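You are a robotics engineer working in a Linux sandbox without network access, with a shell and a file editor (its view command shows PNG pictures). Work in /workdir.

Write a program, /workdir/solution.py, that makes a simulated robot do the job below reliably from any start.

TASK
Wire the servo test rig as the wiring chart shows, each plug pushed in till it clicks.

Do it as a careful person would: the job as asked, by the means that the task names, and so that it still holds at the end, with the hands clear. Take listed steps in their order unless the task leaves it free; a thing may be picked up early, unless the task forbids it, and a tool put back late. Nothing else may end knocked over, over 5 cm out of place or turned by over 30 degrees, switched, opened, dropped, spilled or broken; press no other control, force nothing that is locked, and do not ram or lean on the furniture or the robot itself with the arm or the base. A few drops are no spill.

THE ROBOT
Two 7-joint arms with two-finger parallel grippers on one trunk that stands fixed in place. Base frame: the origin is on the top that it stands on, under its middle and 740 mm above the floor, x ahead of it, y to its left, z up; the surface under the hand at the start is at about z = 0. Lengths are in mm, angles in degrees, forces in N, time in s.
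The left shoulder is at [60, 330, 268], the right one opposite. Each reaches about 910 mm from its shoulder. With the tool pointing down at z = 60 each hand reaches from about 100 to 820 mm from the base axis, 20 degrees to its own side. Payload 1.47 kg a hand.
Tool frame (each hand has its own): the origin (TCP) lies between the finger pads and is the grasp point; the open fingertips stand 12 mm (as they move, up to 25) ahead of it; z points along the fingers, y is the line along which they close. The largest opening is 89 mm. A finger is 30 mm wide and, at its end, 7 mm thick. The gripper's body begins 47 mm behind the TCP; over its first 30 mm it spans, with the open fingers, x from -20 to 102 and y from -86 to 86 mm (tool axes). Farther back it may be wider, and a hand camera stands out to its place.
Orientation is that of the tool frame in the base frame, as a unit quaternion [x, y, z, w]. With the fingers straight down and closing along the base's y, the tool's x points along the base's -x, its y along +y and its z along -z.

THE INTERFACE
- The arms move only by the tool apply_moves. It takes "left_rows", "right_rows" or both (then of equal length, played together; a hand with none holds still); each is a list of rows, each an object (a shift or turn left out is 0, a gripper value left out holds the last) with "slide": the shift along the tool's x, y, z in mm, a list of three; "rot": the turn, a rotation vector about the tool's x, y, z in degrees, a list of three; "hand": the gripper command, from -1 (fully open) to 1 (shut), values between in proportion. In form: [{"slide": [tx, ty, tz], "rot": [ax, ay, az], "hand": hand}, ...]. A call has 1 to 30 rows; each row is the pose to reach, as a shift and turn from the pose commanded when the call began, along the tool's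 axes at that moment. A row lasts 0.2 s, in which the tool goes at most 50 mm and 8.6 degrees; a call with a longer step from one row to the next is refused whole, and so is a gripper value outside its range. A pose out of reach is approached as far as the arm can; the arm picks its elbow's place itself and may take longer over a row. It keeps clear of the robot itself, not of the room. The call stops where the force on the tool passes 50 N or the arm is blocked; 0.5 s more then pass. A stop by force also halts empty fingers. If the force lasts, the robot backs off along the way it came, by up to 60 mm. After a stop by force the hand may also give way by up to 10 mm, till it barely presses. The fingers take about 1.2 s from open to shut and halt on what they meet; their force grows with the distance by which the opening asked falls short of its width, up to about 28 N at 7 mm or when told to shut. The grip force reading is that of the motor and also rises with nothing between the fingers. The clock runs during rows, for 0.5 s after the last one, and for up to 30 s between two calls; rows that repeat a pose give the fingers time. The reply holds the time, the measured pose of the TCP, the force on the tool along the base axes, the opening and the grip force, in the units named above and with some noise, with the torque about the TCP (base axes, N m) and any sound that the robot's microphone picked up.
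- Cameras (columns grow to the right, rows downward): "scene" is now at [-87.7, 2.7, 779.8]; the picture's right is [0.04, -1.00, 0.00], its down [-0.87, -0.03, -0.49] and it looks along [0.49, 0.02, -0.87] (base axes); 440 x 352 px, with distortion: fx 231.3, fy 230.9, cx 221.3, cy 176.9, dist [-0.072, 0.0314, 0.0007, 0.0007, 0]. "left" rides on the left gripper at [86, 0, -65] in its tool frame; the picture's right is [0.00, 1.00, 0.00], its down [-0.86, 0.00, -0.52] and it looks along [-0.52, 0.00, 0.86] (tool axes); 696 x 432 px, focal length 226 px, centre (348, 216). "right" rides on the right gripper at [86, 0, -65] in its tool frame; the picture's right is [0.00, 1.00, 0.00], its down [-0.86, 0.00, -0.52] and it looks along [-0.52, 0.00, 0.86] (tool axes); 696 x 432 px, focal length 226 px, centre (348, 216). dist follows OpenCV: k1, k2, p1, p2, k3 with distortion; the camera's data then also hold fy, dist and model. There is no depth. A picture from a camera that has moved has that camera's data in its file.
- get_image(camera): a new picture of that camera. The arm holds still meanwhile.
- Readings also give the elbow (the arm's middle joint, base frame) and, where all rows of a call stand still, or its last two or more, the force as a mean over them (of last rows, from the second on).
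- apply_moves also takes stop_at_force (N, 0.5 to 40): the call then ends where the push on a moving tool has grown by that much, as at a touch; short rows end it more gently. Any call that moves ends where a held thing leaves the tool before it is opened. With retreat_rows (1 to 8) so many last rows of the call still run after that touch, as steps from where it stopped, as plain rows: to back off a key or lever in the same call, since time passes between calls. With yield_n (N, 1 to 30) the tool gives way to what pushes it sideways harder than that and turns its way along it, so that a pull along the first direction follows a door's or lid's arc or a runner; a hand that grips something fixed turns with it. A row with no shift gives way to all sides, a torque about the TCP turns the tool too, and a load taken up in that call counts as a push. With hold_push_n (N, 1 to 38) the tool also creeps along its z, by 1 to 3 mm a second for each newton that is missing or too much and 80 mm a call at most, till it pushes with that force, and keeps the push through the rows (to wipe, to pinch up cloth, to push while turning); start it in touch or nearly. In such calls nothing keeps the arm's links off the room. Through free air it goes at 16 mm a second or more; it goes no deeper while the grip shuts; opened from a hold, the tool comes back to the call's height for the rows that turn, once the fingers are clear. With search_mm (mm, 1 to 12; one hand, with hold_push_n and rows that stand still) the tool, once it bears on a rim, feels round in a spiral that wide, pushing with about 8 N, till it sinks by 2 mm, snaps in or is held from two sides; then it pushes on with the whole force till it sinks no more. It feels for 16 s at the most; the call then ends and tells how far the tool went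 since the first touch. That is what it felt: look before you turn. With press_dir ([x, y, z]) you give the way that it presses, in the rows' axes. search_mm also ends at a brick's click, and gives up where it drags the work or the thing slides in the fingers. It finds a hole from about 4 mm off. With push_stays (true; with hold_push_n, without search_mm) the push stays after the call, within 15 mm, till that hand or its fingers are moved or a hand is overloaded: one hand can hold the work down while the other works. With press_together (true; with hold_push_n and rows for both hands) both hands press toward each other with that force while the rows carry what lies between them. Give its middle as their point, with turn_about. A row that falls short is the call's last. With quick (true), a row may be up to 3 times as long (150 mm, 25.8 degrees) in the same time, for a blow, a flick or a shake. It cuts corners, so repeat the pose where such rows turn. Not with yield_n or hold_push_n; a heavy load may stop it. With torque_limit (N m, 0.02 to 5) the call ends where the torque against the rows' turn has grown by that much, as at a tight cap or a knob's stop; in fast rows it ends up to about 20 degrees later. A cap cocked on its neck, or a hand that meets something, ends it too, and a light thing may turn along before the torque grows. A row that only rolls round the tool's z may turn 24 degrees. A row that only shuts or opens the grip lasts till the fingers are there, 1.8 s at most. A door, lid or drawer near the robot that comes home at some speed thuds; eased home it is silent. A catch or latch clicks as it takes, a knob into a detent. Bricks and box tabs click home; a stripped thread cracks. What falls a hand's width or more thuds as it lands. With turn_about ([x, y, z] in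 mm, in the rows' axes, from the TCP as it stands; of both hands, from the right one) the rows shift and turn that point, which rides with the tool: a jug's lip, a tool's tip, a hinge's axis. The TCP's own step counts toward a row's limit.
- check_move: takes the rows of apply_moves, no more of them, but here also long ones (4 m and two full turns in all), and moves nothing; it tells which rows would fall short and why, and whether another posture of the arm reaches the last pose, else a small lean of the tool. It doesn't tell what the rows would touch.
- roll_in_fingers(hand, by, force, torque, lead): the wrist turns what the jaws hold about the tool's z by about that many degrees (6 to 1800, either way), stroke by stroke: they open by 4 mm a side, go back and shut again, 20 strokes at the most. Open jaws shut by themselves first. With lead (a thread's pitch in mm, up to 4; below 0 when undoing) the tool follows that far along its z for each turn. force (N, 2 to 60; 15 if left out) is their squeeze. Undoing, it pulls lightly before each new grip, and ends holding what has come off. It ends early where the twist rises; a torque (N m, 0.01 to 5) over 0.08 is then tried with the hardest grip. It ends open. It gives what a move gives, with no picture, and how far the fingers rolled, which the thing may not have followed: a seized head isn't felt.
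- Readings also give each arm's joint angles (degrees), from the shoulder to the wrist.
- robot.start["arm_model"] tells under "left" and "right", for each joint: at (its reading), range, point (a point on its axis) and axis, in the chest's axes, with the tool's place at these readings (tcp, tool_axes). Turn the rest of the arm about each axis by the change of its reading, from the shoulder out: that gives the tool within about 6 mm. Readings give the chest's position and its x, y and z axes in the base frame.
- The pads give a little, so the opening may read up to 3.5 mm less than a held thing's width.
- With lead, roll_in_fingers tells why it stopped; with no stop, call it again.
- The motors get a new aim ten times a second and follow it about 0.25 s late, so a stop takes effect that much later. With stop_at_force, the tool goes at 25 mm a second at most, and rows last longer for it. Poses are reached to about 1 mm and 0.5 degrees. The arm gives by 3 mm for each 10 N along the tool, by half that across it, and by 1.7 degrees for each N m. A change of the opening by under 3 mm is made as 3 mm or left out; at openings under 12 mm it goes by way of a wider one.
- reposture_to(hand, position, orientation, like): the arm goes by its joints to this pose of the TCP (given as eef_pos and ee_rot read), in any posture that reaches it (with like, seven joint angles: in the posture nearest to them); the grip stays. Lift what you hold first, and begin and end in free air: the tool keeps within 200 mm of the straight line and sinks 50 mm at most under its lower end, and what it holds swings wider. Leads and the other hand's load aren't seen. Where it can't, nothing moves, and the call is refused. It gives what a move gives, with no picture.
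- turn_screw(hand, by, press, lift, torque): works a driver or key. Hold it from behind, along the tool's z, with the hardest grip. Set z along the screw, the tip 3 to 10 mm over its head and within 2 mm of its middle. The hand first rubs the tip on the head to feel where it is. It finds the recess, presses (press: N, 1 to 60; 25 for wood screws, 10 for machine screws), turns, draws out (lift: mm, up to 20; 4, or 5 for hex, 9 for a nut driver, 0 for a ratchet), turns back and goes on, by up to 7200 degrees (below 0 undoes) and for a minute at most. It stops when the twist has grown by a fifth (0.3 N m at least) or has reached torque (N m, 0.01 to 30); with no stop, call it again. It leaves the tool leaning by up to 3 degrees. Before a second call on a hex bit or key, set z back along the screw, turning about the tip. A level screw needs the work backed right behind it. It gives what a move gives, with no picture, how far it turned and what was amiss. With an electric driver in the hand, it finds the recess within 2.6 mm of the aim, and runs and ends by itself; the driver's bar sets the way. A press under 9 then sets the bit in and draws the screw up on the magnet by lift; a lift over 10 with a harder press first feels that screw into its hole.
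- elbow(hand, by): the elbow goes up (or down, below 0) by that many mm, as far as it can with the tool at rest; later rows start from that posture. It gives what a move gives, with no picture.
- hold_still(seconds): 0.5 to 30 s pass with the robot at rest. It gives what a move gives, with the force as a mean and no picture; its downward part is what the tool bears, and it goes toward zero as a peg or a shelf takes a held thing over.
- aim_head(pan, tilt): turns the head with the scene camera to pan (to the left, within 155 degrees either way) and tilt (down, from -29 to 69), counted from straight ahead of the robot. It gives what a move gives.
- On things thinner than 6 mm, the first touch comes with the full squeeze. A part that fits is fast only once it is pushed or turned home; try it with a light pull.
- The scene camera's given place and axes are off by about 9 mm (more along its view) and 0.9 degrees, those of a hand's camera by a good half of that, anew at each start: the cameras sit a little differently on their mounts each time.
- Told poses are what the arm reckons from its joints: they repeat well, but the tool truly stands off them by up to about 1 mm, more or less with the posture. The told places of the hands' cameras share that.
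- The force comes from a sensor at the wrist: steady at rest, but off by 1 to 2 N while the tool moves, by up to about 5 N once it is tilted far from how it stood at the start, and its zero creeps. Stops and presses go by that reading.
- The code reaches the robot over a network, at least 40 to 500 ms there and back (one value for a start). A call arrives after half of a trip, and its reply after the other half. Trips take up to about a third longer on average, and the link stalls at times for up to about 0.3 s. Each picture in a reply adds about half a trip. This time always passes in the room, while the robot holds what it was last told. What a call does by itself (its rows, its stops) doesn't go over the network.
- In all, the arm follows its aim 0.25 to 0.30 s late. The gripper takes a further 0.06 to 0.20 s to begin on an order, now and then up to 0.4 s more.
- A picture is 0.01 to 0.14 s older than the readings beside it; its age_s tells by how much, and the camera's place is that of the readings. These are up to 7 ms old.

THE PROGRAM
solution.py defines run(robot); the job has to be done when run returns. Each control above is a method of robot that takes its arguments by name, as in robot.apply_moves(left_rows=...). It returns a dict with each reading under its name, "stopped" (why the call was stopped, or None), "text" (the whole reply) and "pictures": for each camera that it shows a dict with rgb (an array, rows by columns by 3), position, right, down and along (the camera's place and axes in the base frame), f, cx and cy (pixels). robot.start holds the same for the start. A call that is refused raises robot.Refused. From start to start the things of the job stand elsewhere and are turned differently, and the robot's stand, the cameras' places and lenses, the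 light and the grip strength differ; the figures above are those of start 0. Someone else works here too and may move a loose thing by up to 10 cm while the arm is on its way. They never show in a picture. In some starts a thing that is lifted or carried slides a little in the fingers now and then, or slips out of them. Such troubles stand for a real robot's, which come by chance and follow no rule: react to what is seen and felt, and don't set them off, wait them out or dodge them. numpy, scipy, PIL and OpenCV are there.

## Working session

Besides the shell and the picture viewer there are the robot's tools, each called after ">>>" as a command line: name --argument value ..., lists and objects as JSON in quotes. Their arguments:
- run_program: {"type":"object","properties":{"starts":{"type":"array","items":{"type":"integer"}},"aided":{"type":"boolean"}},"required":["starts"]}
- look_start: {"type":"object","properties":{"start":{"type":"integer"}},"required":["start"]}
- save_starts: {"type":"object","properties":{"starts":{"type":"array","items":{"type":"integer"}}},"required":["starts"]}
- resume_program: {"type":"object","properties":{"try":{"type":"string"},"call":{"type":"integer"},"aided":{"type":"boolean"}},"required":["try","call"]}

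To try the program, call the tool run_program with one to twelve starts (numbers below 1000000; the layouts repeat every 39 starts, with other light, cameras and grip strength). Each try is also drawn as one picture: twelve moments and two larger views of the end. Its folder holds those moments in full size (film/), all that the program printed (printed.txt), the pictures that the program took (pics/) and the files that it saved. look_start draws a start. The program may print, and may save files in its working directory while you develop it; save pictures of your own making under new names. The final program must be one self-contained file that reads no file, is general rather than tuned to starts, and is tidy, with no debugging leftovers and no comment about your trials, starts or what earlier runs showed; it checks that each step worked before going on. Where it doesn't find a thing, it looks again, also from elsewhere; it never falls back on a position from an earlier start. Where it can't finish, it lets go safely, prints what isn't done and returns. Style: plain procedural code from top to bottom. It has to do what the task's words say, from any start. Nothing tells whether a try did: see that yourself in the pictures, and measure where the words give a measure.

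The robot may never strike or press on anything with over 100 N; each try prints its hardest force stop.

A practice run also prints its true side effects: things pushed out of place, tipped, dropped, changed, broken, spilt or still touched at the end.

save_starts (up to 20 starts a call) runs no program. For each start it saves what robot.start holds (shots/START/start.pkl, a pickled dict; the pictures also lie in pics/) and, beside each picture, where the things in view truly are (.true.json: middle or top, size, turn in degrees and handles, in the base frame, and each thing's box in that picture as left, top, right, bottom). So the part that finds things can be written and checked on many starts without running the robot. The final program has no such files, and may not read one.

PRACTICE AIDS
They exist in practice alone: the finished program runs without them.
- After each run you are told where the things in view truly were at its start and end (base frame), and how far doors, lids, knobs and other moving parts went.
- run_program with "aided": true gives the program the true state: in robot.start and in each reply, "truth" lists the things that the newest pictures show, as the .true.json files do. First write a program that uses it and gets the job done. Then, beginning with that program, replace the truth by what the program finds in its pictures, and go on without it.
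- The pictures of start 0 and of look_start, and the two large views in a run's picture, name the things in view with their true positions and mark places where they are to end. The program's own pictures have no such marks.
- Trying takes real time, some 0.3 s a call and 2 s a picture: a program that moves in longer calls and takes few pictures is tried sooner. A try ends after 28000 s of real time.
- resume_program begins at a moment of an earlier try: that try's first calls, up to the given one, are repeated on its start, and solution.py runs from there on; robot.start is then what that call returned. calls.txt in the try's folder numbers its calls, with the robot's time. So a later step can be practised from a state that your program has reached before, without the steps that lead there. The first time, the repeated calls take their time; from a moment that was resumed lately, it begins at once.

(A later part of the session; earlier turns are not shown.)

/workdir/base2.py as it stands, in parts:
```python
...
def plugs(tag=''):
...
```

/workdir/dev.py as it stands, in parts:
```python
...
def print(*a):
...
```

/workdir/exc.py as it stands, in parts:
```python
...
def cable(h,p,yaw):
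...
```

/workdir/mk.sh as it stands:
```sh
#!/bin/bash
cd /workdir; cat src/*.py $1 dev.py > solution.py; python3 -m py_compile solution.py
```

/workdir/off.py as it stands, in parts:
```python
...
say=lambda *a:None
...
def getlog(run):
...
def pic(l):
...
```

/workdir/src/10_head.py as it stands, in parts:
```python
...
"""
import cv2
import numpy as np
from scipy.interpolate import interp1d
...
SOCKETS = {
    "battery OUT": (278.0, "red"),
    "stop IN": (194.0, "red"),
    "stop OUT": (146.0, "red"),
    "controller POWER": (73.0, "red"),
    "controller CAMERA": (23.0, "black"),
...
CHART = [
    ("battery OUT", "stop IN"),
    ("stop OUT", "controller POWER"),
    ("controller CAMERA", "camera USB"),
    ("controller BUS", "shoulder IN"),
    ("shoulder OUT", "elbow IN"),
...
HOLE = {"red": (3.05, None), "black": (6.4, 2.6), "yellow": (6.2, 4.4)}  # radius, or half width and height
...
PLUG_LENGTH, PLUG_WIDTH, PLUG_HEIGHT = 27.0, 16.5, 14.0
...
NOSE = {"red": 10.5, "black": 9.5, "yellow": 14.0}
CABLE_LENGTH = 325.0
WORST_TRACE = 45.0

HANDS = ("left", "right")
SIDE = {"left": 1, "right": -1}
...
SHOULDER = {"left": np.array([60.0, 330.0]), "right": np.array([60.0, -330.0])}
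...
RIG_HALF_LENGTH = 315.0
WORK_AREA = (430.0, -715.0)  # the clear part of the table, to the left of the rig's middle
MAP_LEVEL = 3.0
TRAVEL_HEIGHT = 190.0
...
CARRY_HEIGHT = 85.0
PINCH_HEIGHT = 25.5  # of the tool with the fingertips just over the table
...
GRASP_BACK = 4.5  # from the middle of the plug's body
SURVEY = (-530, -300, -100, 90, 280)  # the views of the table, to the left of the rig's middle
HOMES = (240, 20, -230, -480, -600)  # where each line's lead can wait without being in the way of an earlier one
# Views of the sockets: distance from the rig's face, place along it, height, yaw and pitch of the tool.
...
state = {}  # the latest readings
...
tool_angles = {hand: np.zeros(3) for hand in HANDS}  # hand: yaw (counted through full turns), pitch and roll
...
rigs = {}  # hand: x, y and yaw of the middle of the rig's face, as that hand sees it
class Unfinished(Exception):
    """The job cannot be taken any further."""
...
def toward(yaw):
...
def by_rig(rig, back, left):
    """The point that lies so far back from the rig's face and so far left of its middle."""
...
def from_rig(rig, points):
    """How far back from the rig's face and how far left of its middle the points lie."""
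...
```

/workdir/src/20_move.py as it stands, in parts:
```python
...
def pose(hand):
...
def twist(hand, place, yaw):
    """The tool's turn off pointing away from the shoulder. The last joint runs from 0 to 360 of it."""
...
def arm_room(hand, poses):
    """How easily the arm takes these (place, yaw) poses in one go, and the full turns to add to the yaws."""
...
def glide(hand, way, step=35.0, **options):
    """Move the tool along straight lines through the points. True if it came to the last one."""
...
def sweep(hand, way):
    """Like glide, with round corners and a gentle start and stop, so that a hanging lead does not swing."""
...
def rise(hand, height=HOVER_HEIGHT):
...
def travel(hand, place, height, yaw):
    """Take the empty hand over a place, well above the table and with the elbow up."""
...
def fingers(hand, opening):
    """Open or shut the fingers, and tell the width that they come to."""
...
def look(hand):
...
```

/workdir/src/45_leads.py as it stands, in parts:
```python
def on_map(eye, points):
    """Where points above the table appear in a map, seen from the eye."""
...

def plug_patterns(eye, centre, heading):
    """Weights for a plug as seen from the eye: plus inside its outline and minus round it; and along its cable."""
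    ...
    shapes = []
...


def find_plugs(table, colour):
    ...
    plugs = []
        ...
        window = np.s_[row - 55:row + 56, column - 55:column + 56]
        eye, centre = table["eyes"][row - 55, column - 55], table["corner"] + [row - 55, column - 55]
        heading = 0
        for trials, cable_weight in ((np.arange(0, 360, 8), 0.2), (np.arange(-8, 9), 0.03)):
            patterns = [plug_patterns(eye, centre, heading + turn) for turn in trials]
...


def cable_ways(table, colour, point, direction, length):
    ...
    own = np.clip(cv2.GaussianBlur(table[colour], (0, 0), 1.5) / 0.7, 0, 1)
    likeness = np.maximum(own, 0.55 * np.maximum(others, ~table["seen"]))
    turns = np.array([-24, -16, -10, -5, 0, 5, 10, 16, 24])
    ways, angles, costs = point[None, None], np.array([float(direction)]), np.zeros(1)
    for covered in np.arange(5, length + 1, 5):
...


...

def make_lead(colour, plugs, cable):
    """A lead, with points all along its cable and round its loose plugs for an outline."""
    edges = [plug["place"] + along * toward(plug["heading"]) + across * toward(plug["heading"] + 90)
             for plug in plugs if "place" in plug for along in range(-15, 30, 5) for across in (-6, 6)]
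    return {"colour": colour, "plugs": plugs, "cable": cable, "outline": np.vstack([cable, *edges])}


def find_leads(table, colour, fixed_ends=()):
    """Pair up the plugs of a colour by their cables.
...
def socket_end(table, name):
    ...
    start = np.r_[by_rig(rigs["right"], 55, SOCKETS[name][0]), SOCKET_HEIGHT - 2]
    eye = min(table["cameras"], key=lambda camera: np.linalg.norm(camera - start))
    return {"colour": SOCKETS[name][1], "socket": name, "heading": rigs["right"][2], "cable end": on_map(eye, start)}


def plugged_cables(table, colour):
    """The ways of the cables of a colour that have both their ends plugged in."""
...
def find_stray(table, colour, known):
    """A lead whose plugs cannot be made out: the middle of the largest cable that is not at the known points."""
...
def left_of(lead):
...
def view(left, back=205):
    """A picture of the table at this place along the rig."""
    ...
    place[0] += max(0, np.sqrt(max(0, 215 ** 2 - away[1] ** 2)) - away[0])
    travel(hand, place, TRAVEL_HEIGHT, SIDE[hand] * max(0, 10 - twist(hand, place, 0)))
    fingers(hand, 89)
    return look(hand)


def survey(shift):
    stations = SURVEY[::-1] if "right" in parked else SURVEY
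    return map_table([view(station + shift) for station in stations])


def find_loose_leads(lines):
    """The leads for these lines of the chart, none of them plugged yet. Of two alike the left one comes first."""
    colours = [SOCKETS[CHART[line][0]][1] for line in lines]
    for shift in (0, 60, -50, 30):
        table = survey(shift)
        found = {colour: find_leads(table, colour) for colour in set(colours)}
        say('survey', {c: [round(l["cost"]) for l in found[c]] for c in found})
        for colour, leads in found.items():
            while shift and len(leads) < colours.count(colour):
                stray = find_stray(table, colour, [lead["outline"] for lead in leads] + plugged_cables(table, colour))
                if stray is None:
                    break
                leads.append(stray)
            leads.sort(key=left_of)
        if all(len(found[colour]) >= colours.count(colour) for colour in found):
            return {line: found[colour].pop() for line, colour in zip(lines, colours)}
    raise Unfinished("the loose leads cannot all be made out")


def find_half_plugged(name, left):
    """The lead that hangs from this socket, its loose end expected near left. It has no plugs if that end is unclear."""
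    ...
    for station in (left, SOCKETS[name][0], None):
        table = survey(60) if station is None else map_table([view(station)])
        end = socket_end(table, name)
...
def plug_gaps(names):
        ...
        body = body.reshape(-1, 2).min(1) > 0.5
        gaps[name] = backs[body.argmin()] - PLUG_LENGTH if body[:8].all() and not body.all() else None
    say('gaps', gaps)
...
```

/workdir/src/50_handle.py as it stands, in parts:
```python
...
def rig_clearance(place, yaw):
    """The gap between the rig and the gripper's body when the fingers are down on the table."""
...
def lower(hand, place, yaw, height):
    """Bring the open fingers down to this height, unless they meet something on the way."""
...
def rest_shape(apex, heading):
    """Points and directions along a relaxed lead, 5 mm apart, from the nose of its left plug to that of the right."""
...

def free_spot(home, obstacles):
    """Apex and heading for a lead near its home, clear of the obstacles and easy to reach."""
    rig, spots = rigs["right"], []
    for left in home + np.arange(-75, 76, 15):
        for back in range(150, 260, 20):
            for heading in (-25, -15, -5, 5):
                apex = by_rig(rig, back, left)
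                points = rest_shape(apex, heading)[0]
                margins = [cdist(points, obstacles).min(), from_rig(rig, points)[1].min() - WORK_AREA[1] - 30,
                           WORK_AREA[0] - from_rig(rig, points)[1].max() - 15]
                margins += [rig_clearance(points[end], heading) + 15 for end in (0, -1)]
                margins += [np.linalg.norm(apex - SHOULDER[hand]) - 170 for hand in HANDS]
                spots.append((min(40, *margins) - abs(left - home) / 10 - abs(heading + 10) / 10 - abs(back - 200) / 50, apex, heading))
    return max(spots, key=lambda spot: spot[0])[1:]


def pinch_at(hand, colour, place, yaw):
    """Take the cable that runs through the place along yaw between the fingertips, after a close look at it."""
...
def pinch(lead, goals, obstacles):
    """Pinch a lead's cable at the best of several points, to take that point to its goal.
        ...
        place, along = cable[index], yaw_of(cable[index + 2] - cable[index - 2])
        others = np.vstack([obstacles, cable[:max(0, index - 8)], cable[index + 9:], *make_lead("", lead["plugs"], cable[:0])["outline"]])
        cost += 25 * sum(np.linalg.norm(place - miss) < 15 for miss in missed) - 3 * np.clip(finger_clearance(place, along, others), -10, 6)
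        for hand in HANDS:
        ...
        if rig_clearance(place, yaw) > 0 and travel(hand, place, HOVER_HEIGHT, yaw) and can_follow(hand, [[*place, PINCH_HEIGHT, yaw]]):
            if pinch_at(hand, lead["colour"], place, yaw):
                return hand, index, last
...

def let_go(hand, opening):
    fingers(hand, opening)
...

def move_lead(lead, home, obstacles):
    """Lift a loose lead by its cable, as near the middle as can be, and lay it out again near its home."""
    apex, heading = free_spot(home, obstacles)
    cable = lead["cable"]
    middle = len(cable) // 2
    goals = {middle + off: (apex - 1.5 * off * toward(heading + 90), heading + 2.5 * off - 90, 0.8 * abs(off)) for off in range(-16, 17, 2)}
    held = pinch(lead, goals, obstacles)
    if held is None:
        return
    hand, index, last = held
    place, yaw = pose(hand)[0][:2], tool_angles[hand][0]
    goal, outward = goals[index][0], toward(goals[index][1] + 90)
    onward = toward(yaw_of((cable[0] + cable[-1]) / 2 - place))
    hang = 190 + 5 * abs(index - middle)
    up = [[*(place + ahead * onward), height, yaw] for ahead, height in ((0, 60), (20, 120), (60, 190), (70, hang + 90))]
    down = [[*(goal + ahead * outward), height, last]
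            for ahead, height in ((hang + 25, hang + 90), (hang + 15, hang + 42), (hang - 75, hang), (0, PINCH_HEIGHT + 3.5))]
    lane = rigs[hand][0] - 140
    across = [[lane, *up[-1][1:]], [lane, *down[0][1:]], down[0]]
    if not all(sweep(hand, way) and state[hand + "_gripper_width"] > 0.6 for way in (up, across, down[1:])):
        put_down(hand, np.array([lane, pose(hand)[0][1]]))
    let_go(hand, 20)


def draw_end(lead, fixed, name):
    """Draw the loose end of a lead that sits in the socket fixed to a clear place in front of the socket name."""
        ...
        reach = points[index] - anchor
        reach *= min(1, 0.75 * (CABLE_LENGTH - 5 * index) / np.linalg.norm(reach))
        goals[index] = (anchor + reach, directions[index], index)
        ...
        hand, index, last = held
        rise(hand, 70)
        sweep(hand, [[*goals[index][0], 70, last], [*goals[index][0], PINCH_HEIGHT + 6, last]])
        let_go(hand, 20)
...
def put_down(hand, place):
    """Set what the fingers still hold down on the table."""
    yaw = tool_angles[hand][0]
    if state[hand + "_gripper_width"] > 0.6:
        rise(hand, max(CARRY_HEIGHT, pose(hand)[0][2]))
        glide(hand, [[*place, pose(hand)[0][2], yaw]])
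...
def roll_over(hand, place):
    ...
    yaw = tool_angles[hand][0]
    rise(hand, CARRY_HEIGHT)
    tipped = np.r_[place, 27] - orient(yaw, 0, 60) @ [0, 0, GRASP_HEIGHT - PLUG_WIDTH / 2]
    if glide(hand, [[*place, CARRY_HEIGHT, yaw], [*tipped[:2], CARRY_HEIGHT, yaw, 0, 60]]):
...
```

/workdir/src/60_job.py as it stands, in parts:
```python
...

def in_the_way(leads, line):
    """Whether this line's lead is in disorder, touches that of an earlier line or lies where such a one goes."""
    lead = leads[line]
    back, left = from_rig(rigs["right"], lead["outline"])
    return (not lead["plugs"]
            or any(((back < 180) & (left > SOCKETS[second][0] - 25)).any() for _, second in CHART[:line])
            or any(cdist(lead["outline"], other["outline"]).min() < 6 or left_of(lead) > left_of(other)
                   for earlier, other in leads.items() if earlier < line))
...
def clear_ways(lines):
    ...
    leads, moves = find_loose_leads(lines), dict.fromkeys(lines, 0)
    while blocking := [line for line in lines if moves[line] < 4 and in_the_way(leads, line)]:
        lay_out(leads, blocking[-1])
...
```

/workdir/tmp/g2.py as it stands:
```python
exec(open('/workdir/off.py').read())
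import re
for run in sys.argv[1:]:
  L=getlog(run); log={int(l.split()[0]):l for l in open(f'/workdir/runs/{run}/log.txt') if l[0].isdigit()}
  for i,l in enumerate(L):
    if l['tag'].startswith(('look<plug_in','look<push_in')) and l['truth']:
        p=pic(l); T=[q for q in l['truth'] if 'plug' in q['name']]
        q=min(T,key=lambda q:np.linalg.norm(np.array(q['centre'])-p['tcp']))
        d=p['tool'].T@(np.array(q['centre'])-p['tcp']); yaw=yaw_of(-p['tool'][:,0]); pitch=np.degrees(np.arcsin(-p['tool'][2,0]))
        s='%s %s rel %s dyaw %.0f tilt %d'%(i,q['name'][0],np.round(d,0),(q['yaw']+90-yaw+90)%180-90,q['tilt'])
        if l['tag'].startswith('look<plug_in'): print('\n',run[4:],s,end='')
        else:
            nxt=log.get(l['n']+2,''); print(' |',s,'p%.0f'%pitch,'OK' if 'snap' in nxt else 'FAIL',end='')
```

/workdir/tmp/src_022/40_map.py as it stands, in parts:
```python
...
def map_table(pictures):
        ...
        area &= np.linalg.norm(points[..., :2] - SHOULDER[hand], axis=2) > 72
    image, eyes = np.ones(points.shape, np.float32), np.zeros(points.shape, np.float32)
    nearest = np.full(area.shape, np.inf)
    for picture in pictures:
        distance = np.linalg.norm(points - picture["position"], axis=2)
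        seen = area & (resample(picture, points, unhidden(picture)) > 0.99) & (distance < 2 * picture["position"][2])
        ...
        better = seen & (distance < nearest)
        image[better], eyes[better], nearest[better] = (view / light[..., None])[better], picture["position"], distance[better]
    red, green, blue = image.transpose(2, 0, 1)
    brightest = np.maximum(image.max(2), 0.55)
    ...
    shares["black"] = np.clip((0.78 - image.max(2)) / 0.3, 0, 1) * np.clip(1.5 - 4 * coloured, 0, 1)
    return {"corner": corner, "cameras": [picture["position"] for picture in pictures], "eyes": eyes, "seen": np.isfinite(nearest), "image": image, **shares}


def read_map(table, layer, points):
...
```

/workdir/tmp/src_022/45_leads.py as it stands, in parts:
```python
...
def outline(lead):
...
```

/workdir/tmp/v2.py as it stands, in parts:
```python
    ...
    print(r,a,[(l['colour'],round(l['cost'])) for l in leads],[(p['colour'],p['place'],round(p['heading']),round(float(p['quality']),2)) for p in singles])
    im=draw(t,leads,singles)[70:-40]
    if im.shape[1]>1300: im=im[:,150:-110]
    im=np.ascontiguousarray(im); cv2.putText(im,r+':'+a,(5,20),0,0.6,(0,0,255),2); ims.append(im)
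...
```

```bash
cd /workdir && rm -rf tmp/src_025 && cp -r src tmp/src_025 && python3 - <<'E'
import re
def sub(f,a,b):
    s=open(f).read(); assert s.count(a)==1,(f,a,s.count(a)); open(f,'w').write(s.replace(a,b))
def subfn(f,name,b):
    s=open(f).read(); m=re.search(r'^def '+name+r'\(.*?(?=^\n\ndef |\Z)',s,re.S|re.M); assert m,name
    open(f,'w').write(s[:m.start()]+b.strip('\n')+'\n'+s[m.end():])
open('ed.py','w').write('''import re
def sub(f,a,b):
    s=open(f).read(); assert s.count(a)==1,(f,a,s.count(a)); open(f,'w').write(s.replace(a,b))
def subfn(f,name,b):
    s=open(f).read(); m=re.search(r'^def '+name+r'\\(.*?(?=^\\n\\ndef |\\Z)',s,re.S|re.M); assert m,name
    open(f,'w').write(s[:m.start()]+b.strip('\\n')+'\\n'+s[m.end():])
H,M,R,C,P,L,D,J=['/workdir/src/'+n+'.py' for n in ('10_head','20_move','30_rig','35_cal','40_map','45_leads','50_handle','60_job')]
''')
exec(open('ed.py').read())
sub(H,'SURVEY = (-530, -300, -100, 90, 280)  # the views of the table, to the left of the rig\'s middle',
      'SURVEY = ((-550, 165), (-310, 205), (-100, 205), (90, 205), (280, 205))  # left of the rig\'s middle, back from its face')
sub(H,'HOMES = (240, 20, -230, -480, -600)','HOMES = (240, 20, -230, -495, -630)')
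sub(H,'CABLE_LENGTH = 325.0\n','CABLE_LENGTH = 325.0\nHANG = 205.0  # from the tool down to the plugs\' tips when a lead hangs by its middle\n')
# tracer
sub(L,'''    likeness = np.maximum(own, 0.55 * np.maximum(others, ~table["seen"]))
    turns = np.array([-24, -16, -10, -5, 0, 5, 10, 16, 24])
''','''    own[cv2.morphologyEx(own, cv2.MORPH_OPEN, np.ones((9, 9))) > 0.8] = 0.55
    likeness = np.maximum(own, 0.55 * np.maximum(others, ~table["seen"]))
    turns = np.array([-50, -34, -24, -16, -10, -5, 0, 5, 10, 16, 24, 34, 50])
''')
sub(L,'''def make_lead(colour, plugs, cable):
    """A lead, with points all along its cable and round its loose plugs for an outline."""
    edges = [plug["place"] + along * toward(plug["heading"]) + across * toward(plug["heading"] + 90)
             for plug in plugs if "place" in plug for along in range(-15, 30, 5) for across in (-6, 6)]
    return {"colour": colour, "plugs": plugs, "cable": cable, "outline": np.vstack([cable, *edges])}
''','''def make_lead(table, colour, plugs, cable):
    """A lead as the map shows it. Its outline has points all along its cable, then round its loose plugs."""
    edges = [plug["place"] + along * toward(plug["heading"]) + across * toward(plug["heading"] + 90)
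             for plug in plugs if "place" in plug for along in range(-15, 30, 5) for across in (-6, 6)]
    return {"table": table, "colour": colour, "plugs": plugs, "cable": cable, "outline": np.vstack([cable, *edges])}
''')
s=open(L).read().replace('make_lead(colour, ','make_lead(table, colour, '); open(L,'w').write(s)
sub(L,'''    eye = min(table["cameras"], key=lambda camera: np.linalg.norm(camera - start))
    return {"colour": SOCKETS[name][1], "socket": name, "heading": rigs["right"][2], "cable end": on_map(eye, start)}
''','''    return {"colour": SOCKETS[name][1], "socket": name, "heading": rigs["right"][2],
            "cable end": on_map(eye_on(table, start), start)}
''')
sub(L,'def plug_patterns(','''def eye_on(table, point):
    """The place of the camera that the map has this point from."""
    index = np.clip(point[:2] - table["corner"], 0, np.array(table["seen"].shape) - 1).astype(int)
    return table["cameras"][table["source"][tuple(index)]]


def plug_patterns(''')
sub(L,'''        eye, centre = table["eyes"][row - 55, column - 55], table["corner"] + [row - 55, column - 55]
        heading = 0
''','''        centre = table["corner"] + [row - 55, column - 55]
        eye, heading = eye_on(table, centre), 0
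''')
sub(P,'''    image, eyes = np.ones(points.shape, np.float32), np.zeros(points.shape, np.float32)
    nearest = np.full(area.shape, np.inf)
    for picture in pictures:
''','''    image, source, nearest = np.ones(points.shape, np.float32), np.zeros(area.shape, int), np.full(area.shape, np.inf)
    for number, picture in enumerate(pictures):
''')
sub(P,'''        image[better], eyes[better], nearest[better] = (view / light[..., None])[better], picture["position"], distance[better]
''','''        image[better], source[better], nearest[better] = (view / light[..., None])[better], number, distance[better]
''')
sub(P,'''    return {"corner": corner, "cameras": [picture["position"] for picture in pictures], "eyes": eyes, "seen": np.isfinite(nearest), "image": image, **shares}
''','''    shares["image"] = image  # DEV
    return {"corner": corner, "cameras": [picture["position"] for picture in pictures], "source": source,
            "seen": np.isfinite(nearest), **shares}
''')
sub(L,'''    travel(hand, place, TRAVEL_HEIGHT, SIDE[hand] * max(0, 10 - twist(hand, place, 0)))
''','''    travel(hand, place, TRAVEL_HEIGHT, arm_room(hand, [(place, 0)])[1])
''')
sub(L,'view(station + shift) for station in stations','view(left + shift, back) for left, back in stations')
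subfn(L,'find_loose_leads','''
def find_loose_leads(lines):
    """The leads for these lines of the chart, none of them plugged yet. Of two alike the left one comes first."""
    colours = [SOCKETS[CHART[line][0]][1] for line in lines]
    for shift in (0, 50, -40, 25):
        table = survey(shift)
        found = {colour: find_leads(table, colour) for colour in set(colours)}
        say('survey', {c: [round(l["cost"]) for l in found[c]] for c in found})
        for colour, leads in found.items():
            while shift and len(leads) < colours.count(colour):
                stray = find_stray(table, colour, [lead["outline"] for lead in leads] + plugged_cables(table, colour))
                if stray is None:
                    break
                leads.append(stray)
            leads.sort(key=left_of)
        leads = {line: found[colour].pop() for line, colour in zip(lines, colours) if found[colour]}
        if len(leads) == len(lines) or (shift and lines[0] in leads):
            return leads
    raise Unfinished(f"no loose {colours[0]} lead is to be seen")
''')
sub(L,'survey(60) if station','survey(50) if station')
sub(L,'backs[body.argmin()] - PLUG_LENGTH if','backs[body.argmin()] - PLUG_LENGTH - 1.5 if')
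subfn(D,'free_spot','''
def free_spot(home, obstacles):
    """Apex and heading for a lead near its home, clear of the obstacles and easy to reach."""
    rig, spots = rigs["right"], []
    for left, back, heading in product(home + np.arange(-90, 91, 15), range(180, 300, 15), range(-45, 46, 10)):
        apex = by_rig(rig, back, left)
        points = rest_shape(apex, heading)[0]
        landing = points[[0, -1]] + 25 * toward(heading)
        backs, lefts = from_rig(rig, np.vstack([landing, points]))
        margins = [cdist(np.vstack([landing, points]), obstacles).min(), backs.min() + 65,
                   np.maximum(backs, abs(lefts) - RIG_HALF_LENGTH).min(), lefts.min() - WORK_AREA[1], WORK_AREA[0] - lefts.max() - 15]
        margins += [rig_clearance(points[end], heading) + 25 for end in (0, -1)]
        margins += [np.linalg.norm(apex - SHOULDER[hand]) - 170 for hand in HANDS]
        spots.append((min(40, *margins) - abs(left - home) / 10 - abs(heading + 5) / 5 - abs(back - 200) / 50, apex, heading))
    say('spot', *max(spots, key=lambda spot: spot[0]))
    return max(spots, key=lambda spot: spot[0])[1:]
''')
sub(H,'import cv2\n','from itertools import product\n\nimport cv2\n')
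subfn(D,'pinch_at','''
def pinch_at(hand, lead, index, yaw):
    """Take a point of the cable between the fingertips. A close look from over it tells how high it is off the table."""
    fingers(hand, 14)
    table, eye = map_table([look(hand)]), eye_on(lead["table"], lead["cable"][index])
    share, options = cv2.GaussianBlur(table[lead["colour"]], (0, 0), 1.5) / 0.7, []
    for height, offset in product(range(3, 80, 3), np.arange(-8, 8.1, 0.5)):
        piece = eye[:2] + (lead["cable"][index - 2:index + 3] - eye[:2]) * (eye[2] - height) / (eye[2] - MAP_LEVEL)
        piece = np.c_[piece + offset * toward(yaw + 90), [height] * 5]
        match = read_map(table, share, on_map(table["cameras"][0], piece)).mean()
        options.append((match - abs(offset) / 40 - height / 150, match, piece[2]))
    _, match, point = max(options, key=lambda option: option[0])
    say('close', round(float(match), 2), np.round(point - [*lead["cable"][index], 0], 1))
    if match < 0.5:
        return False
    if lower(hand, point[:2], yaw, max(PINCH_HEIGHT, point[2] + 5)) and 0.6 < fingers(hand, 0) < 4.8:
        return True
    let_go(hand, 14)
    return False
''')
sub(D,'''        others = np.vstack([obstacles, cable[:max(0, index - 8)], cable[index + 9:], *make_lead("", lead["plugs"], cable[:0])["outline"]])
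''','''        others = np.vstack([obstacles, np.delete(lead["outline"], np.s_[max(0, index - 8):min(len(cable), index + 9)], axis=0)])
''')
sub(D,'pinch_at(hand, lead["colour"], place, yaw)','pinch_at(hand, lead, index, yaw)')
subfn(D,'move_lead','''
def move_lead(lead, home, obstacles):
    """Lift a loose lead by its cable, as near the middle as can be, and lay it out again near its home.

    It goes straight up and slowly, so that leads lying across it slide off. It is set down along an arc
    that keeps it taut, so that its plugs trail and fall flat.
    """
    apex, heading = free_spot(home, obstacles)
    middle = len(lead["cable"]) // 2
    goals = {middle + off: (apex - 4 * abs(off) * toward(heading) - 1.5 * off * toward(heading + 90), heading - 90 + 2.5 * off, abs(off))
             for off in range(-14, 15, 2)}
    held = pinch(lead, goals, obstacles)
    if held is None:
        return
    hand, index, last = held
    place, yaw = pose(hand)[0][:2], tool_angles[hand][0]
    hang, lane = HANG + 5 * abs(index - middle), rigs[hand][0] - 140
    arc = [(1.03, 1.37), (1.02, 0.95), (0.63, 0.93), (0.41, 0.78), (0.17, 0.51), (0.04, 0.3), (0, (PINCH_HEIGHT + 3.5) / hang)]
    down = [[*(goals[index][0] + hang * ahead * toward(heading)), hang * height, last] for ahead, height in arc]
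    across = [[lane, place[1], down[0][2], yaw], [lane, *down[0][1:]], down[0]]
    lifted = glide(hand, [[*place, down[0][2], yaw]], step=8)
    if not (lifted and holds_cable(hand) and sweep(hand, across) and holds_cable(hand) and sweep(hand, down[1:])):
        put_down(hand, np.array([lane, pose(hand)[0][1]]))
    let_go(hand, 20)
''')
sub(D,'def let_go(','''def holds_cable(hand):
    return state[hand + "_gripper_width"] > 0.6


def let_go(''')
sub(D,'''    if state[hand + "_gripper_width"] > 0.6:
        rise''','''    if holds_cable(hand):
        rise''')
sub(D,'0.75 * (CABLE_LENGTH','0.88 * (CABLE_LENGTH')
sub(D,'''        rise(hand, 70)
        sweep(hand, [[*goals[index][0], 70, last]''','''        rise(hand, CARRY_HEIGHT)
        sweep(hand, [[*goals[index][0], CARRY_HEIGHT - 15, last]''')
subfn(J,'in_the_way','''
def in_the_way(leads, line):
    """Whether this line's lead lies where the loop of an earlier line goes, or between such a lead and its sockets."""
    back, left = from_rig(rigs["right"], leads[line]["outline"])
    return (any(((back < 180) & (left > SOCKETS[second][0] - 25)).any() for _, second in CHART[:line])
            or any(left_of(leads[line]) > left_of(other) for earlier, other in leads.items() if earlier < line))
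''')
sub(J,'[line for line in lines if moves','[line for line in leads if moves')
E
./mk.sh; cat > tmp/reg2.py <<'E'
# trace regression over the logged surveys
import sys
exec(open('/workdir/off.py').read())
if sys.argv[1]=='old':
    for f in sorted(glob.glob('/workdir/tmp/src_025/*.py')): exec(compile(open(f).read(),f,'exec'))
    robot=_R
for run in sys.argv[2:]:
    L=getlog(run); i=0; out=[]
    while i<len(L):
        if 'survey<find_loose' in L[i]['tag']:
            t=map_table([pic(l) for l in L[i:i+5]]); t0=time.time()
            out.append('S%d:'%i+''.join(c[0]+','.join(str(round(l['cost'])) for l in find_leads(t,c)) for c in HOLE)); i+=5
        else: i+=1
    print(run,' '.join(out),round(time.time()-t0,1))
E
nproc; (python3 tmp/reg2.py old 025_start9 025_start32 025_start1 > tmp/o1.txt &  python3 tmp/reg2.py new 025_start9 025_start32 025_start1 > tmp/o2.txt; wait); cat tmp/o1.txt tmp/o2.txt
```

```text
2
025_start9 S20:r5,5b2y10,8 S26:r5,4b3y8 S31:r6,6b2y30,6 S37:r4b2y17 S42:r6b2y29 S48:r5b2y2 S53:r5b3y6 S59:r4b2y35,3 S64:r5b2y9 S70:r5b2y23 S75:r5b2y20 S81:r5b2y S86:r6b2y20,24 S92:r5b2y10 S97:r6b2y10 S103:r5b2y S108:r5b2y S113:r3b2y S118:r5b2y 5.4
025_start32 S20:r2,2b2y5,2 S26:r2,3b2y7,4 S32:r3b2y7,2 S37:r4,2b2y9 S43:r3b2y5,2 S48:r3,2b2y8 S54:r3b2y6,2 S59:r3,2b2y11 S65:r3b2y5,2 S70:r3,2b2y7 S76:r2,4b2y5,2 S82:r2,3b2y5,2 S93:r3b2y6,2 5.5
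025_start1 S20:r2,4b5y2,6 S26:r2,4b2y9,2 S32:r2,2b3y9,2 S38:r2,2b2y7,2 S49:r3b3y7,2 S60:rb3y8,2 S71:rby7,2 S82:rby7 1.5
025_start9 S20:r5,5b2y10,8 S26:r5,4b2y9,8 S31:r6,6b2y36,6 S37:r4,28b2y9 S42:r6b2y36 S48:r5,28b2y9,2 S53:r5b3y36 S59:r4,28b2y9,3 S64:r5b2y16 S70:r5,26b2y7 S75:r5b2y33 S81:r5,27b2y8 S86:r6b2y11,9 S92:r5,28b2y11 S97:r6b2y S103:r5,28b2y S108:r5b2y24 S113:r3b2y11 S118:r5b2y 8.3
025_start32 S20:r2,5b2y4,2 S26:r2,4b2y7,5 S32:r18b2y7,2 S37:r22,2b2y9 S43:r17b2y5,2 S48:r20,2b2y8 S54:r17b2y6,2 S59:r22,2b2y11 S65:r17b2y5,2 S70:r19,2b2y7 S76:r2,4b2y5,2 S82:r2,3b2y5,2 S93:r3b2y6,2 6.9
025_start1 S20:r2,4b5y2,6 S26:r2,4b2y9,2 S32:r2,2b3y9,2 S38:r2,2b2y7,2 S49:r3b3y7,2 S60:rb3y8,2 S71:rby7,2 S82:rby7 1.2
```

>>> run_program --starts '[1023,1046]'

```text
start 1023: the program ran to its end; ended at 2310 s after 1332 calls; force stops 0; side effects: none; picture: runs/030_start1023/film.png
truly, at the start (base frame, mm): power lead middle [259.0, 69.0, 4.0]; power plug middle [364.0, 46.0, 7.0], turned -125.0 degrees; power plug middle [316.0, -21.0, 7.0], turned -125.0 degrees; bus lead middle [240.0, 83.0, 3.0]; bus plug middle [304.0, 175.0, 7.0], turned -53.0 degrees; bus plug middle [342.0, 106.0, 7.0], turned -59.0 degrees; camera lead middle [248.0, -330.0, 3.0]; camera plug middle [321.0, -252.0, 7.0], turned -65.0 degrees; camera plug middle [355.0, -325.0, 7.0], turned -65.0 degrees; power lead middle [304.0, 336.0, 3.0]; power plug middle [411.0, 339.0, 7.0], turned -111.0 degrees; power plug middle [382.0, 264.0, 7.0], turned -111.0 degrees; bus lead middle [293.0, -76.0, 3.0]; bus plug middle [390.0, -16.0, 7.0], turned -91.0 degrees; bus plug middle [388.0, -96.0, 7.0], turned -91.0 degrees; wiring chart middle [623.0, -5.0, 133.0], turned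 -92.0 degrees
truly, at the end (base frame, mm): power lead middle [332.0, 112.0, 18.0]; power plug middle [429.0, 146.0, 36.0], turned -90.0 degrees; power plug middle [429.0, 73.0, 36.0], turned -90.0 degrees; bus lead middle [334.0, -96.0, 21.0]; bus plug middle [430.0, -27.0, 36.0], turned -90.0 degrees; bus plug middle [430.0, -168.0, 36.0], turned -90.0 degrees; camera lead middle [333.0, -39.0, 19.0]; camera plug middle [428.0, 23.0, 36.0], turned -90.0 degrees; camera plug middle [428.0, -101.0, 36.0], turned -90.0 degrees; power lead middle [331.0, 235.0, 19.0]; power plug middle [429.0, 278.0, 36.0], turned -90.0 degrees; power plug middle [427.0, 194.0, 34.0], turned -90.0 degrees; bus lead middle [293.0, -689.0, 3.0]; bus plug middle [190.0, -582.0, 7.0], turned -3.0 degrees; bus plug middle [454.0, -679.0, 7.0], turned -89.0 degrees; spare wheel middle [360.0, -770.0, 13.0], turned 40.0 degrees
Stopped: no plug goes into elbow IN or shoulder OUT
Not plugged: shoulder OUT, elbow IN

start 1046: the program ran to its end; ended at 1355 s after 664 calls; force stops 0; side effects: none; picture: runs/030_start1046/film.png
truly, at the start (base frame, mm): power lead middle [288.0, 76.0, 4.0]; power plug middle [388.0, 124.0, 7.0], turned -93.0 degrees; power plug middle [384.0, 44.0, 7.0], turned -93.0 degrees; bus lead middle [283.0, 129.0, 3.0]; bus plug middle [384.0, 170.0, 7.0], turned -90.0 degrees; bus plug middle [385.0, 90.0, 7.0], turned -90.0 degrees; camera lead middle [266.0, -355.0, 3.0]; camera plug middle [327.0, -268.0, 7.0], turned -57.0 degrees; camera plug middle [371.0, -335.0, 7.0], turned -57.0 degrees; power lead middle [206.0, 182.0, 4.0]; power plug middle [310.0, 204.0, 7.0], turned -101.0 degrees; power plug middle [296.0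, 125.0, 8.0], turned -101.0 degrees; bus lead middle [231.0, -154.0, 3.0]; bus plug middle [328.0, -104.0, 7.0], turned -84.0 degrees; bus plug middle [336.0, -183.0, 7.0], turned -84.0 degrees; wiring chart middle [625.0, 0.0, 133.0], turned -90.0 degrees
truly, at the end (base frame, mm): power lead middle [333.0, 96.0, 19.0]; power plug middle [429.0, 146.0, 36.0], turned -90.0 degrees; power plug middle [429.0, 73.0, 36.0], turned -90.0 degrees; bus lead middle [334.0, -97.0, 20.0]; bus plug middle [430.0, -27.0, 36.0], turned -90.0 degrees; bus plug middle [430.0, -168.0, 36.0], turned -90.0 degrees; camera lead middle [333.0, -39.0, 18.0]; camera plug middle [428.0, 23.0, 36.0], turned -90.0 degrees; camera plug middle [428.0, -101.0, 36.0], turned -90.0 degrees; power lead middle [332.0, 236.0, 19.0]; power plug middle [429.0, 278.0, 36.0], turned -90.0 degrees; power plug middle [429.0, 194.0, 36.0], turned -90.0 degrees; bus lead middle [331.0, -249.0, 25.0]; bus plug middle [430.0, -285.0, 36.0], turned 90.0 degrees; bus plug middle [430.0, -212.0, 36.0], turned 90.0 degrees; spare wheel middle [360.0, -770.0, 13.0], turned 40.0 degrees
All ten plugs have clicked home.
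```

```bash
cd /workdir && python3 ev.py '030_*'
```

```text
== 030_start1023
S20 (5,16) 
  spot 38.4 [ 249.94125324 -615.29664574] -5 
  pinch yellow 33 right 0 [234 -89] -99 [ 250 -615] -95 @24 
  close 1.04 [0. 0. 3.] WIDTH#99:2.3 
   !#102 follow<sweep<move_lead<lay_out r 415.3 -633.1 279.0 yaw -94 F-0.4 -0.3 0.2 ['stopped in row 25 (right hand): the held thing left the tool'] S26 (4,9) S31 (4,8) 
  spot 39.9 [ 249.37557731 -495.29797904] -5 
  pinch yellow 15 right 4 [203 35] -36 [ 233 -500] -85 @35 
  close 1.09 [0. 0. 3.] S37 (3,5) S42 (4,31) 
  stop IN [382 265] h-21 l c21 @46 ok 
  battery OUT [412 332] h20 l c-7 @49 
  pinch red 28 left -28 [369 316] 17 [315 290] 0 @49 
  close 1.11 [ 0.3 -1.   3. ] 
   !#235 follow<glide<lower<pinch_at l 369.7 314.8 25.5 yaw 17 F0.4 -0.1 0.8 ['stopped in row 4 (left hand): the force on the tool changed by as much as was asked'] gapsNone,0.5@51 
  battery OUT [362 314] h33 l c31 @52 ok S56 (2,5) S61 (3,39) 
  stop OUT [324  -8] h-51 l c59 @65 WIDTH#321:14.0 push#327[2.2,0.2,3.8] push#333[4.2,0.3,6.1] push#339[4.6,-0.4,6.4] gapsNone,None@70 S71 (3,5) S76 (3,6) 
  stop OUT [338  35] h-58 l c42 @80 ok 
  controller POWER [366 203] h93 l c11 @83 
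   !#418 follow<glide<lower<grasp l 362.6 198.6 41.1 yaw 73 F0.6 0.3 3.3 ['stopped in row 3 (left hand): the force on the tool changed by as much as was asked'] gaps1.0,None@85 
  controller POWER [365 203] h93 l c13 @86 
   !#434 follow<glide<lower<grasp l 362.4 197.3 39.7 yaw 74 F0.3 0.6 3.1 ['stopped in row 4 (left hand): the force on the tool changed by as much as was asked'] gaps1.0,None@88 
  controller POWER [365 203] h93 l c12 @89 
   !#450 follow<glide<lower<grasp l 362.0 197.5 39.8 yaw 73 F0.8 0.6 3.1 ['stopped in row 4 (left hand): the force on the tool changed by as much as was asked'] gaps1.0,None@91 
  pinch red 20 left -22 [358 116] 251 [281 66] 180 @92 
  close 1.11 [-17.5  -0.8  24. ] WIDTH#468:2.3 gaps1.0,None@94 
  controller POWER [363  51] h-14 l c48 @95 ok S99 (2,5) S104 (2,6) 
  controller CAMERA [ 323 -254] h24 r c81 @108 ok 
  camera USB [ 325 -187] h-65 r c55 @111 ok S115 (1,4) S120 (1,4) 
  controller BUS [ 393 -488] h-17 r c106 @124 ok 
  shoulder IN [ 296 -237] h-68 r c84 @127 ok S131 (0,0) S136 (0,0) 
  spot 38.4 [ 249.94125324 -615.29664574] -5 
  pinch yellow 27 right 6 [ 460 -633] -179 [ 225 -622] -260 @140 
  close 0.0 [0. 0. 3.] gapsNone,None@142 S143 (0,0) S148 (0,0) 
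  spot 38.4 [ 249.94125324 -615.29664574] -5 
  pinch yellow 27 right -6 [ 359 -616] -176 [ 227 -604] -290 @152 
  close 0.0 [0. 0. 3.] gapsNone,None@154 S155 (0,0) S160 (0,0) 
  spot 38.4 [ 249.94125324 -615.29664574] -5 
  pinch yellow 27 right -6 [ 364 -598] -35 [ 227 -604] -110 @164 
  close 0.0 [0. 0. 3.] gapsNone,None@166 S167 (0,0) S172 (0,0) 
  spot 38.4 [ 249.94125324 -615.29664574] -5 
  pinch yellow 23 right -10 [ 350 -585] -38 [ 211 -597] -120 @176 
  close 0.0 [0. 0. 3.] gapsNone,None@178 S179 (0,0) S184 (0,0) 
  spot 38.4 [ 249.94125324 -615.29664574] -5 
  pinch yellow 19 right -14 [ 329 -580] -30 [ 196 -589] -130 @188 
  close 0.0 [0. 0. 3.] gapsNone,None@190 S191 (0,0) S196 (0,0) 
  spot 38.4 [ 249.94125324 -615.29664574] -5 
  pinch yellow 23 right -10 [ 340 -603] -193 [ 211 -597] -300 @200 
  close 0.0 [0. 0. 3.] gapsNone,None@202 S203 (0,0) S208 (0,0) 
  spot 38.4 [ 249.94125324 -615.29664574] -5 
  pinch yellow 2 right -6 [ 365 -599] -33 [ 227 -604] -110 @212 
  close 0.0 [0. 0. 3.] gapsNone,None@214 S215 (0,0) S220 (0,0) 
  spot 38.4 [ 249.94125324 -615.29664574] -5 
  pinch yellow 19 right -14 [ 321 -597] -195 [ 196 -589] -310 @224 
  close 0.0 [0. 0. 3.] gapsNone,None@226 S227 (0,0) S232 (0,0) 
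  spot 38.4 [ 249.94125324 -615.29664574] -5 
  pinch yellow 19 right 14 [ 451 -647] -393 [ 192 -631] -420 @236 
  close 1.03 [-3.1 11.3  6. ] gapsNone,None@238 S239 (0,0) S244 (0,0) 
  spot 38.4 [ 249.94125324 -615.29664574] -5 
  pinch yellow 27 right 6 [ 291 -719] -184 [ 225 -622] -260 @248 
  close 0.0 [ 0. -0.  3.] gapsNone,None@250 S251 (0,0) S256 (0,0) 
  spot 38.4 [ 249.94125324 -615.29664574] -5 
  pinch yellow 23 right 10 [ 306 -735] -387 [ 209 -627] -430 @260 
  close 0.0 [0. 0. 3.] gapsNone,None@262 S263 (0,0) S268 (0,0) 
  spot 38.4 [ 249.94125324 -615.29664574] -5 
  pinch yellow 23 right 10 [ 311 -720] -360 [ 209 -627] -430 @272 
  close 0.0 [ 0. -0.  3.] gapsNone,None@274 
  ## Stopped: no plug goes into elbow IN or shoulder OUT 
  ## Not plugged: shoulder OUT, elbow IN
== 030_start1046
S20 (5,6) 
  spot 38.4 [ 247.4043494  -615.28717277] -5 
  pinch yellow 33 right 0 [ 171 -163] -84 [ 247 -615] -95 @24 
  close 1.07 [0. 0. 3.] ELBOW#103 ELBOW#104 S26 (4,5) S31 (4,5) 
  spot 37.05419385871208 [ 217.40073103 -495.28807742] 5 
  pinch yellow 18 right -8 [239 163] -136 [ 184 -486] -105 @35 
  close 1.0 [0. 0. 3.] S37 (4,5) S42 (4,6) 
  battery OUT [310 201] h-1 l c115 @46 ok 
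  stop IN [263  84] h-76 r c115 @49 ok S53 (3,4) S58 (3,6) 
  stop OUT [371 127] h0 l c55 @62 ok 
  controller POWER [385  45] h-14 l c27 @65 ok S69 (2,4) S74 (2,6) 
  controller CAMERA [ 327 -268] h32 r c69 @78 ok 
  camera USB [ 323 -187] h-66 r c56 @81 ok S85 (1,4) S90 (1,5) 
  controller BUS [ 296 -407] h21 r c121 @94 ok 
  shoulder IN [ 312 -248] h-72 r c66 @97 ok S101 (0,0) S106 (0,0) 
  spot 38.4 [ 247.4043494  -615.28717277] -5 
  pinch yellow -13 right 2 [ 250 -596] -112 [ 239 -618] -270 @110 
  close 1.08 [0. 0. 3.] gapsNone,None@112 S113 (1,4) 
  shoulder OUT [ 403 -593] h-12 r c211 @117 ok 
  elbow IN [ 294 -425] h-74 r c95 @120 ok gaps-4.5,-1.0@126 
  ## All ten plugs have clicked home.
```

```bash
cd /workdir && sed -i 's/\[70:-40\]/[60:-40]/; s/im\[:,150:-110\]/im[:,150:-40]/' tmp/v2.py && python3 tmp/v2.py 030_start1023:S26 030_start1023:S42 030_start1046:S26 030_start1046:S42; grep -E '^(9[7-9]|10[0-6]) ' runs/030_start1023/log.txt | cut -c1-220; grep 'fingers<pinch_at' runs/030_start1023/log.txt | grep ' 2[0-9]\.[0-9] j' | cut -c1-130
```

```text
030_start1023 S26 [('red', 7), ('red', 6), ('black', 2), ('yellow', 9)] [('yellow', array([ 402.3, -622.9]), 172, 0.78), ('yellow', array([ 412.4, -674.6]), 31, 0.6)]
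030_start1023 S42 [('red', 31), ('red', 6), ('black', 2), ('yellow', 5)] []
030_start1046 S26 [('red', 2), ('red', 5), ('black', 2), ('yellow', 5)] [('yellow', array([ 402.7, -575.4]), -4, 0.84)]
030_start1046 S42 [('red', 6), ('red', 2), ('black', 2), ('yellow', 5)] [('yellow', array([ 403.3, -576. ]), -7, 0.88)]
97 follow<glide<lower<pinch_at r 233.6 -89.5 75.3 yaw -99 F 0.1 -0.1 0.4 w 14.0 0.0 j 53 1 -28 t 135.6  
98 follow<glide<lower<pinch_at r 234.0 -88.9 26.1 yaw -98 F 0.1 -0.1 0.5 w 14.0 0.0 j 52 2 -27 t 138.7  
99 fingers<pinch_at<pinch<move_lead r 234.0 -88.9 26.1 yaw -98 F 0.2 0.2 0.6 w 2.3 28.1 j 52 2 -27 t 140.2  
100 follow<glide<move_lead<lay_out r 233.7 -89.5 185.3 yaw -99 F -0.2 0.3 0.5 w 2.0 28.2 j 52 2 -28 t 144.9  
101 follow<glide<move_lead<lay_out r 234.9 -89.2 280.8 yaw -99 F 0.1 0.4 -0.3 w 2.0 28.0 j 53 0 -28 t 148.1  
102 follow<sweep<move_lead<lay_out r 415.3 -633.1 279.0 yaw -94 F -0.4 -0.3 0.2 w 0.0 22.7 j 59 -76 -94 t 153.7  ['stopped in row 25 (right hand): the held thing left the tool']
103 fingers<let_go<move_lead<lay_out r 415.4 -633.2 278.9 yaw -94 F -0.1 -0.2 0.8 w 20.0 0.0 j 59 -76 -95 t 154.9  
104 follow<glide<rise<let_go r 415.3 -633.0 349.0 yaw -94 F -0.2 -0.1 0.2 w 20.0 0.0 j 60 -74 -97 t 156.2  
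105 reposture<hop<travel<view r 279.2 -549.7 189.6 yaw 0 F 0.1 0.1 0.3 w 20.0 0.1 j -60 14 128 t 161.5  
106 fingers<view<survey<find_loose_leads r 279.3 -549.8 189.8 yaw 0 F -0.1 0.5 0.3 w 88.7 0.1 j -60 14 128 t 163.4  
99 fingers<pinch_at<pinch<move_lead r 234.0 -88.9 26.1 yaw -98 F 0.2 0.2 0.6 w 2.3 28.1 j 52 2 -27 t 140.2  
155 fingers<pinch_at<pinch<move_lead r 202.5 35.2 25.7 yaw -35 F -0.2 -0.1 0.3 w 3.2 27.9 j 65 3 -75 t 256.2  
236 fingers<pinch_at<pinch<draw_end l 369.6 314.8 25.3 yaw 17 F 0.1 0.0 0.4 w 3.2 27.7 j 32 -30 -157 t 419.8  
468 fingers<pinch_at<pinch<draw_end l 341.1 116.1 29.4 yaw -109 F 0.0 0.5 0.5 w 2.3 28.0 j 28 9 108 t 831.7  
1151 fingers<pinch_at<pinch<move_lead r 448.1 -636.9 25.6 yaw -32 F -1.1 0.1 1.4 w 2.9 27.4 j -21 -17 166 t 1990.6  
```

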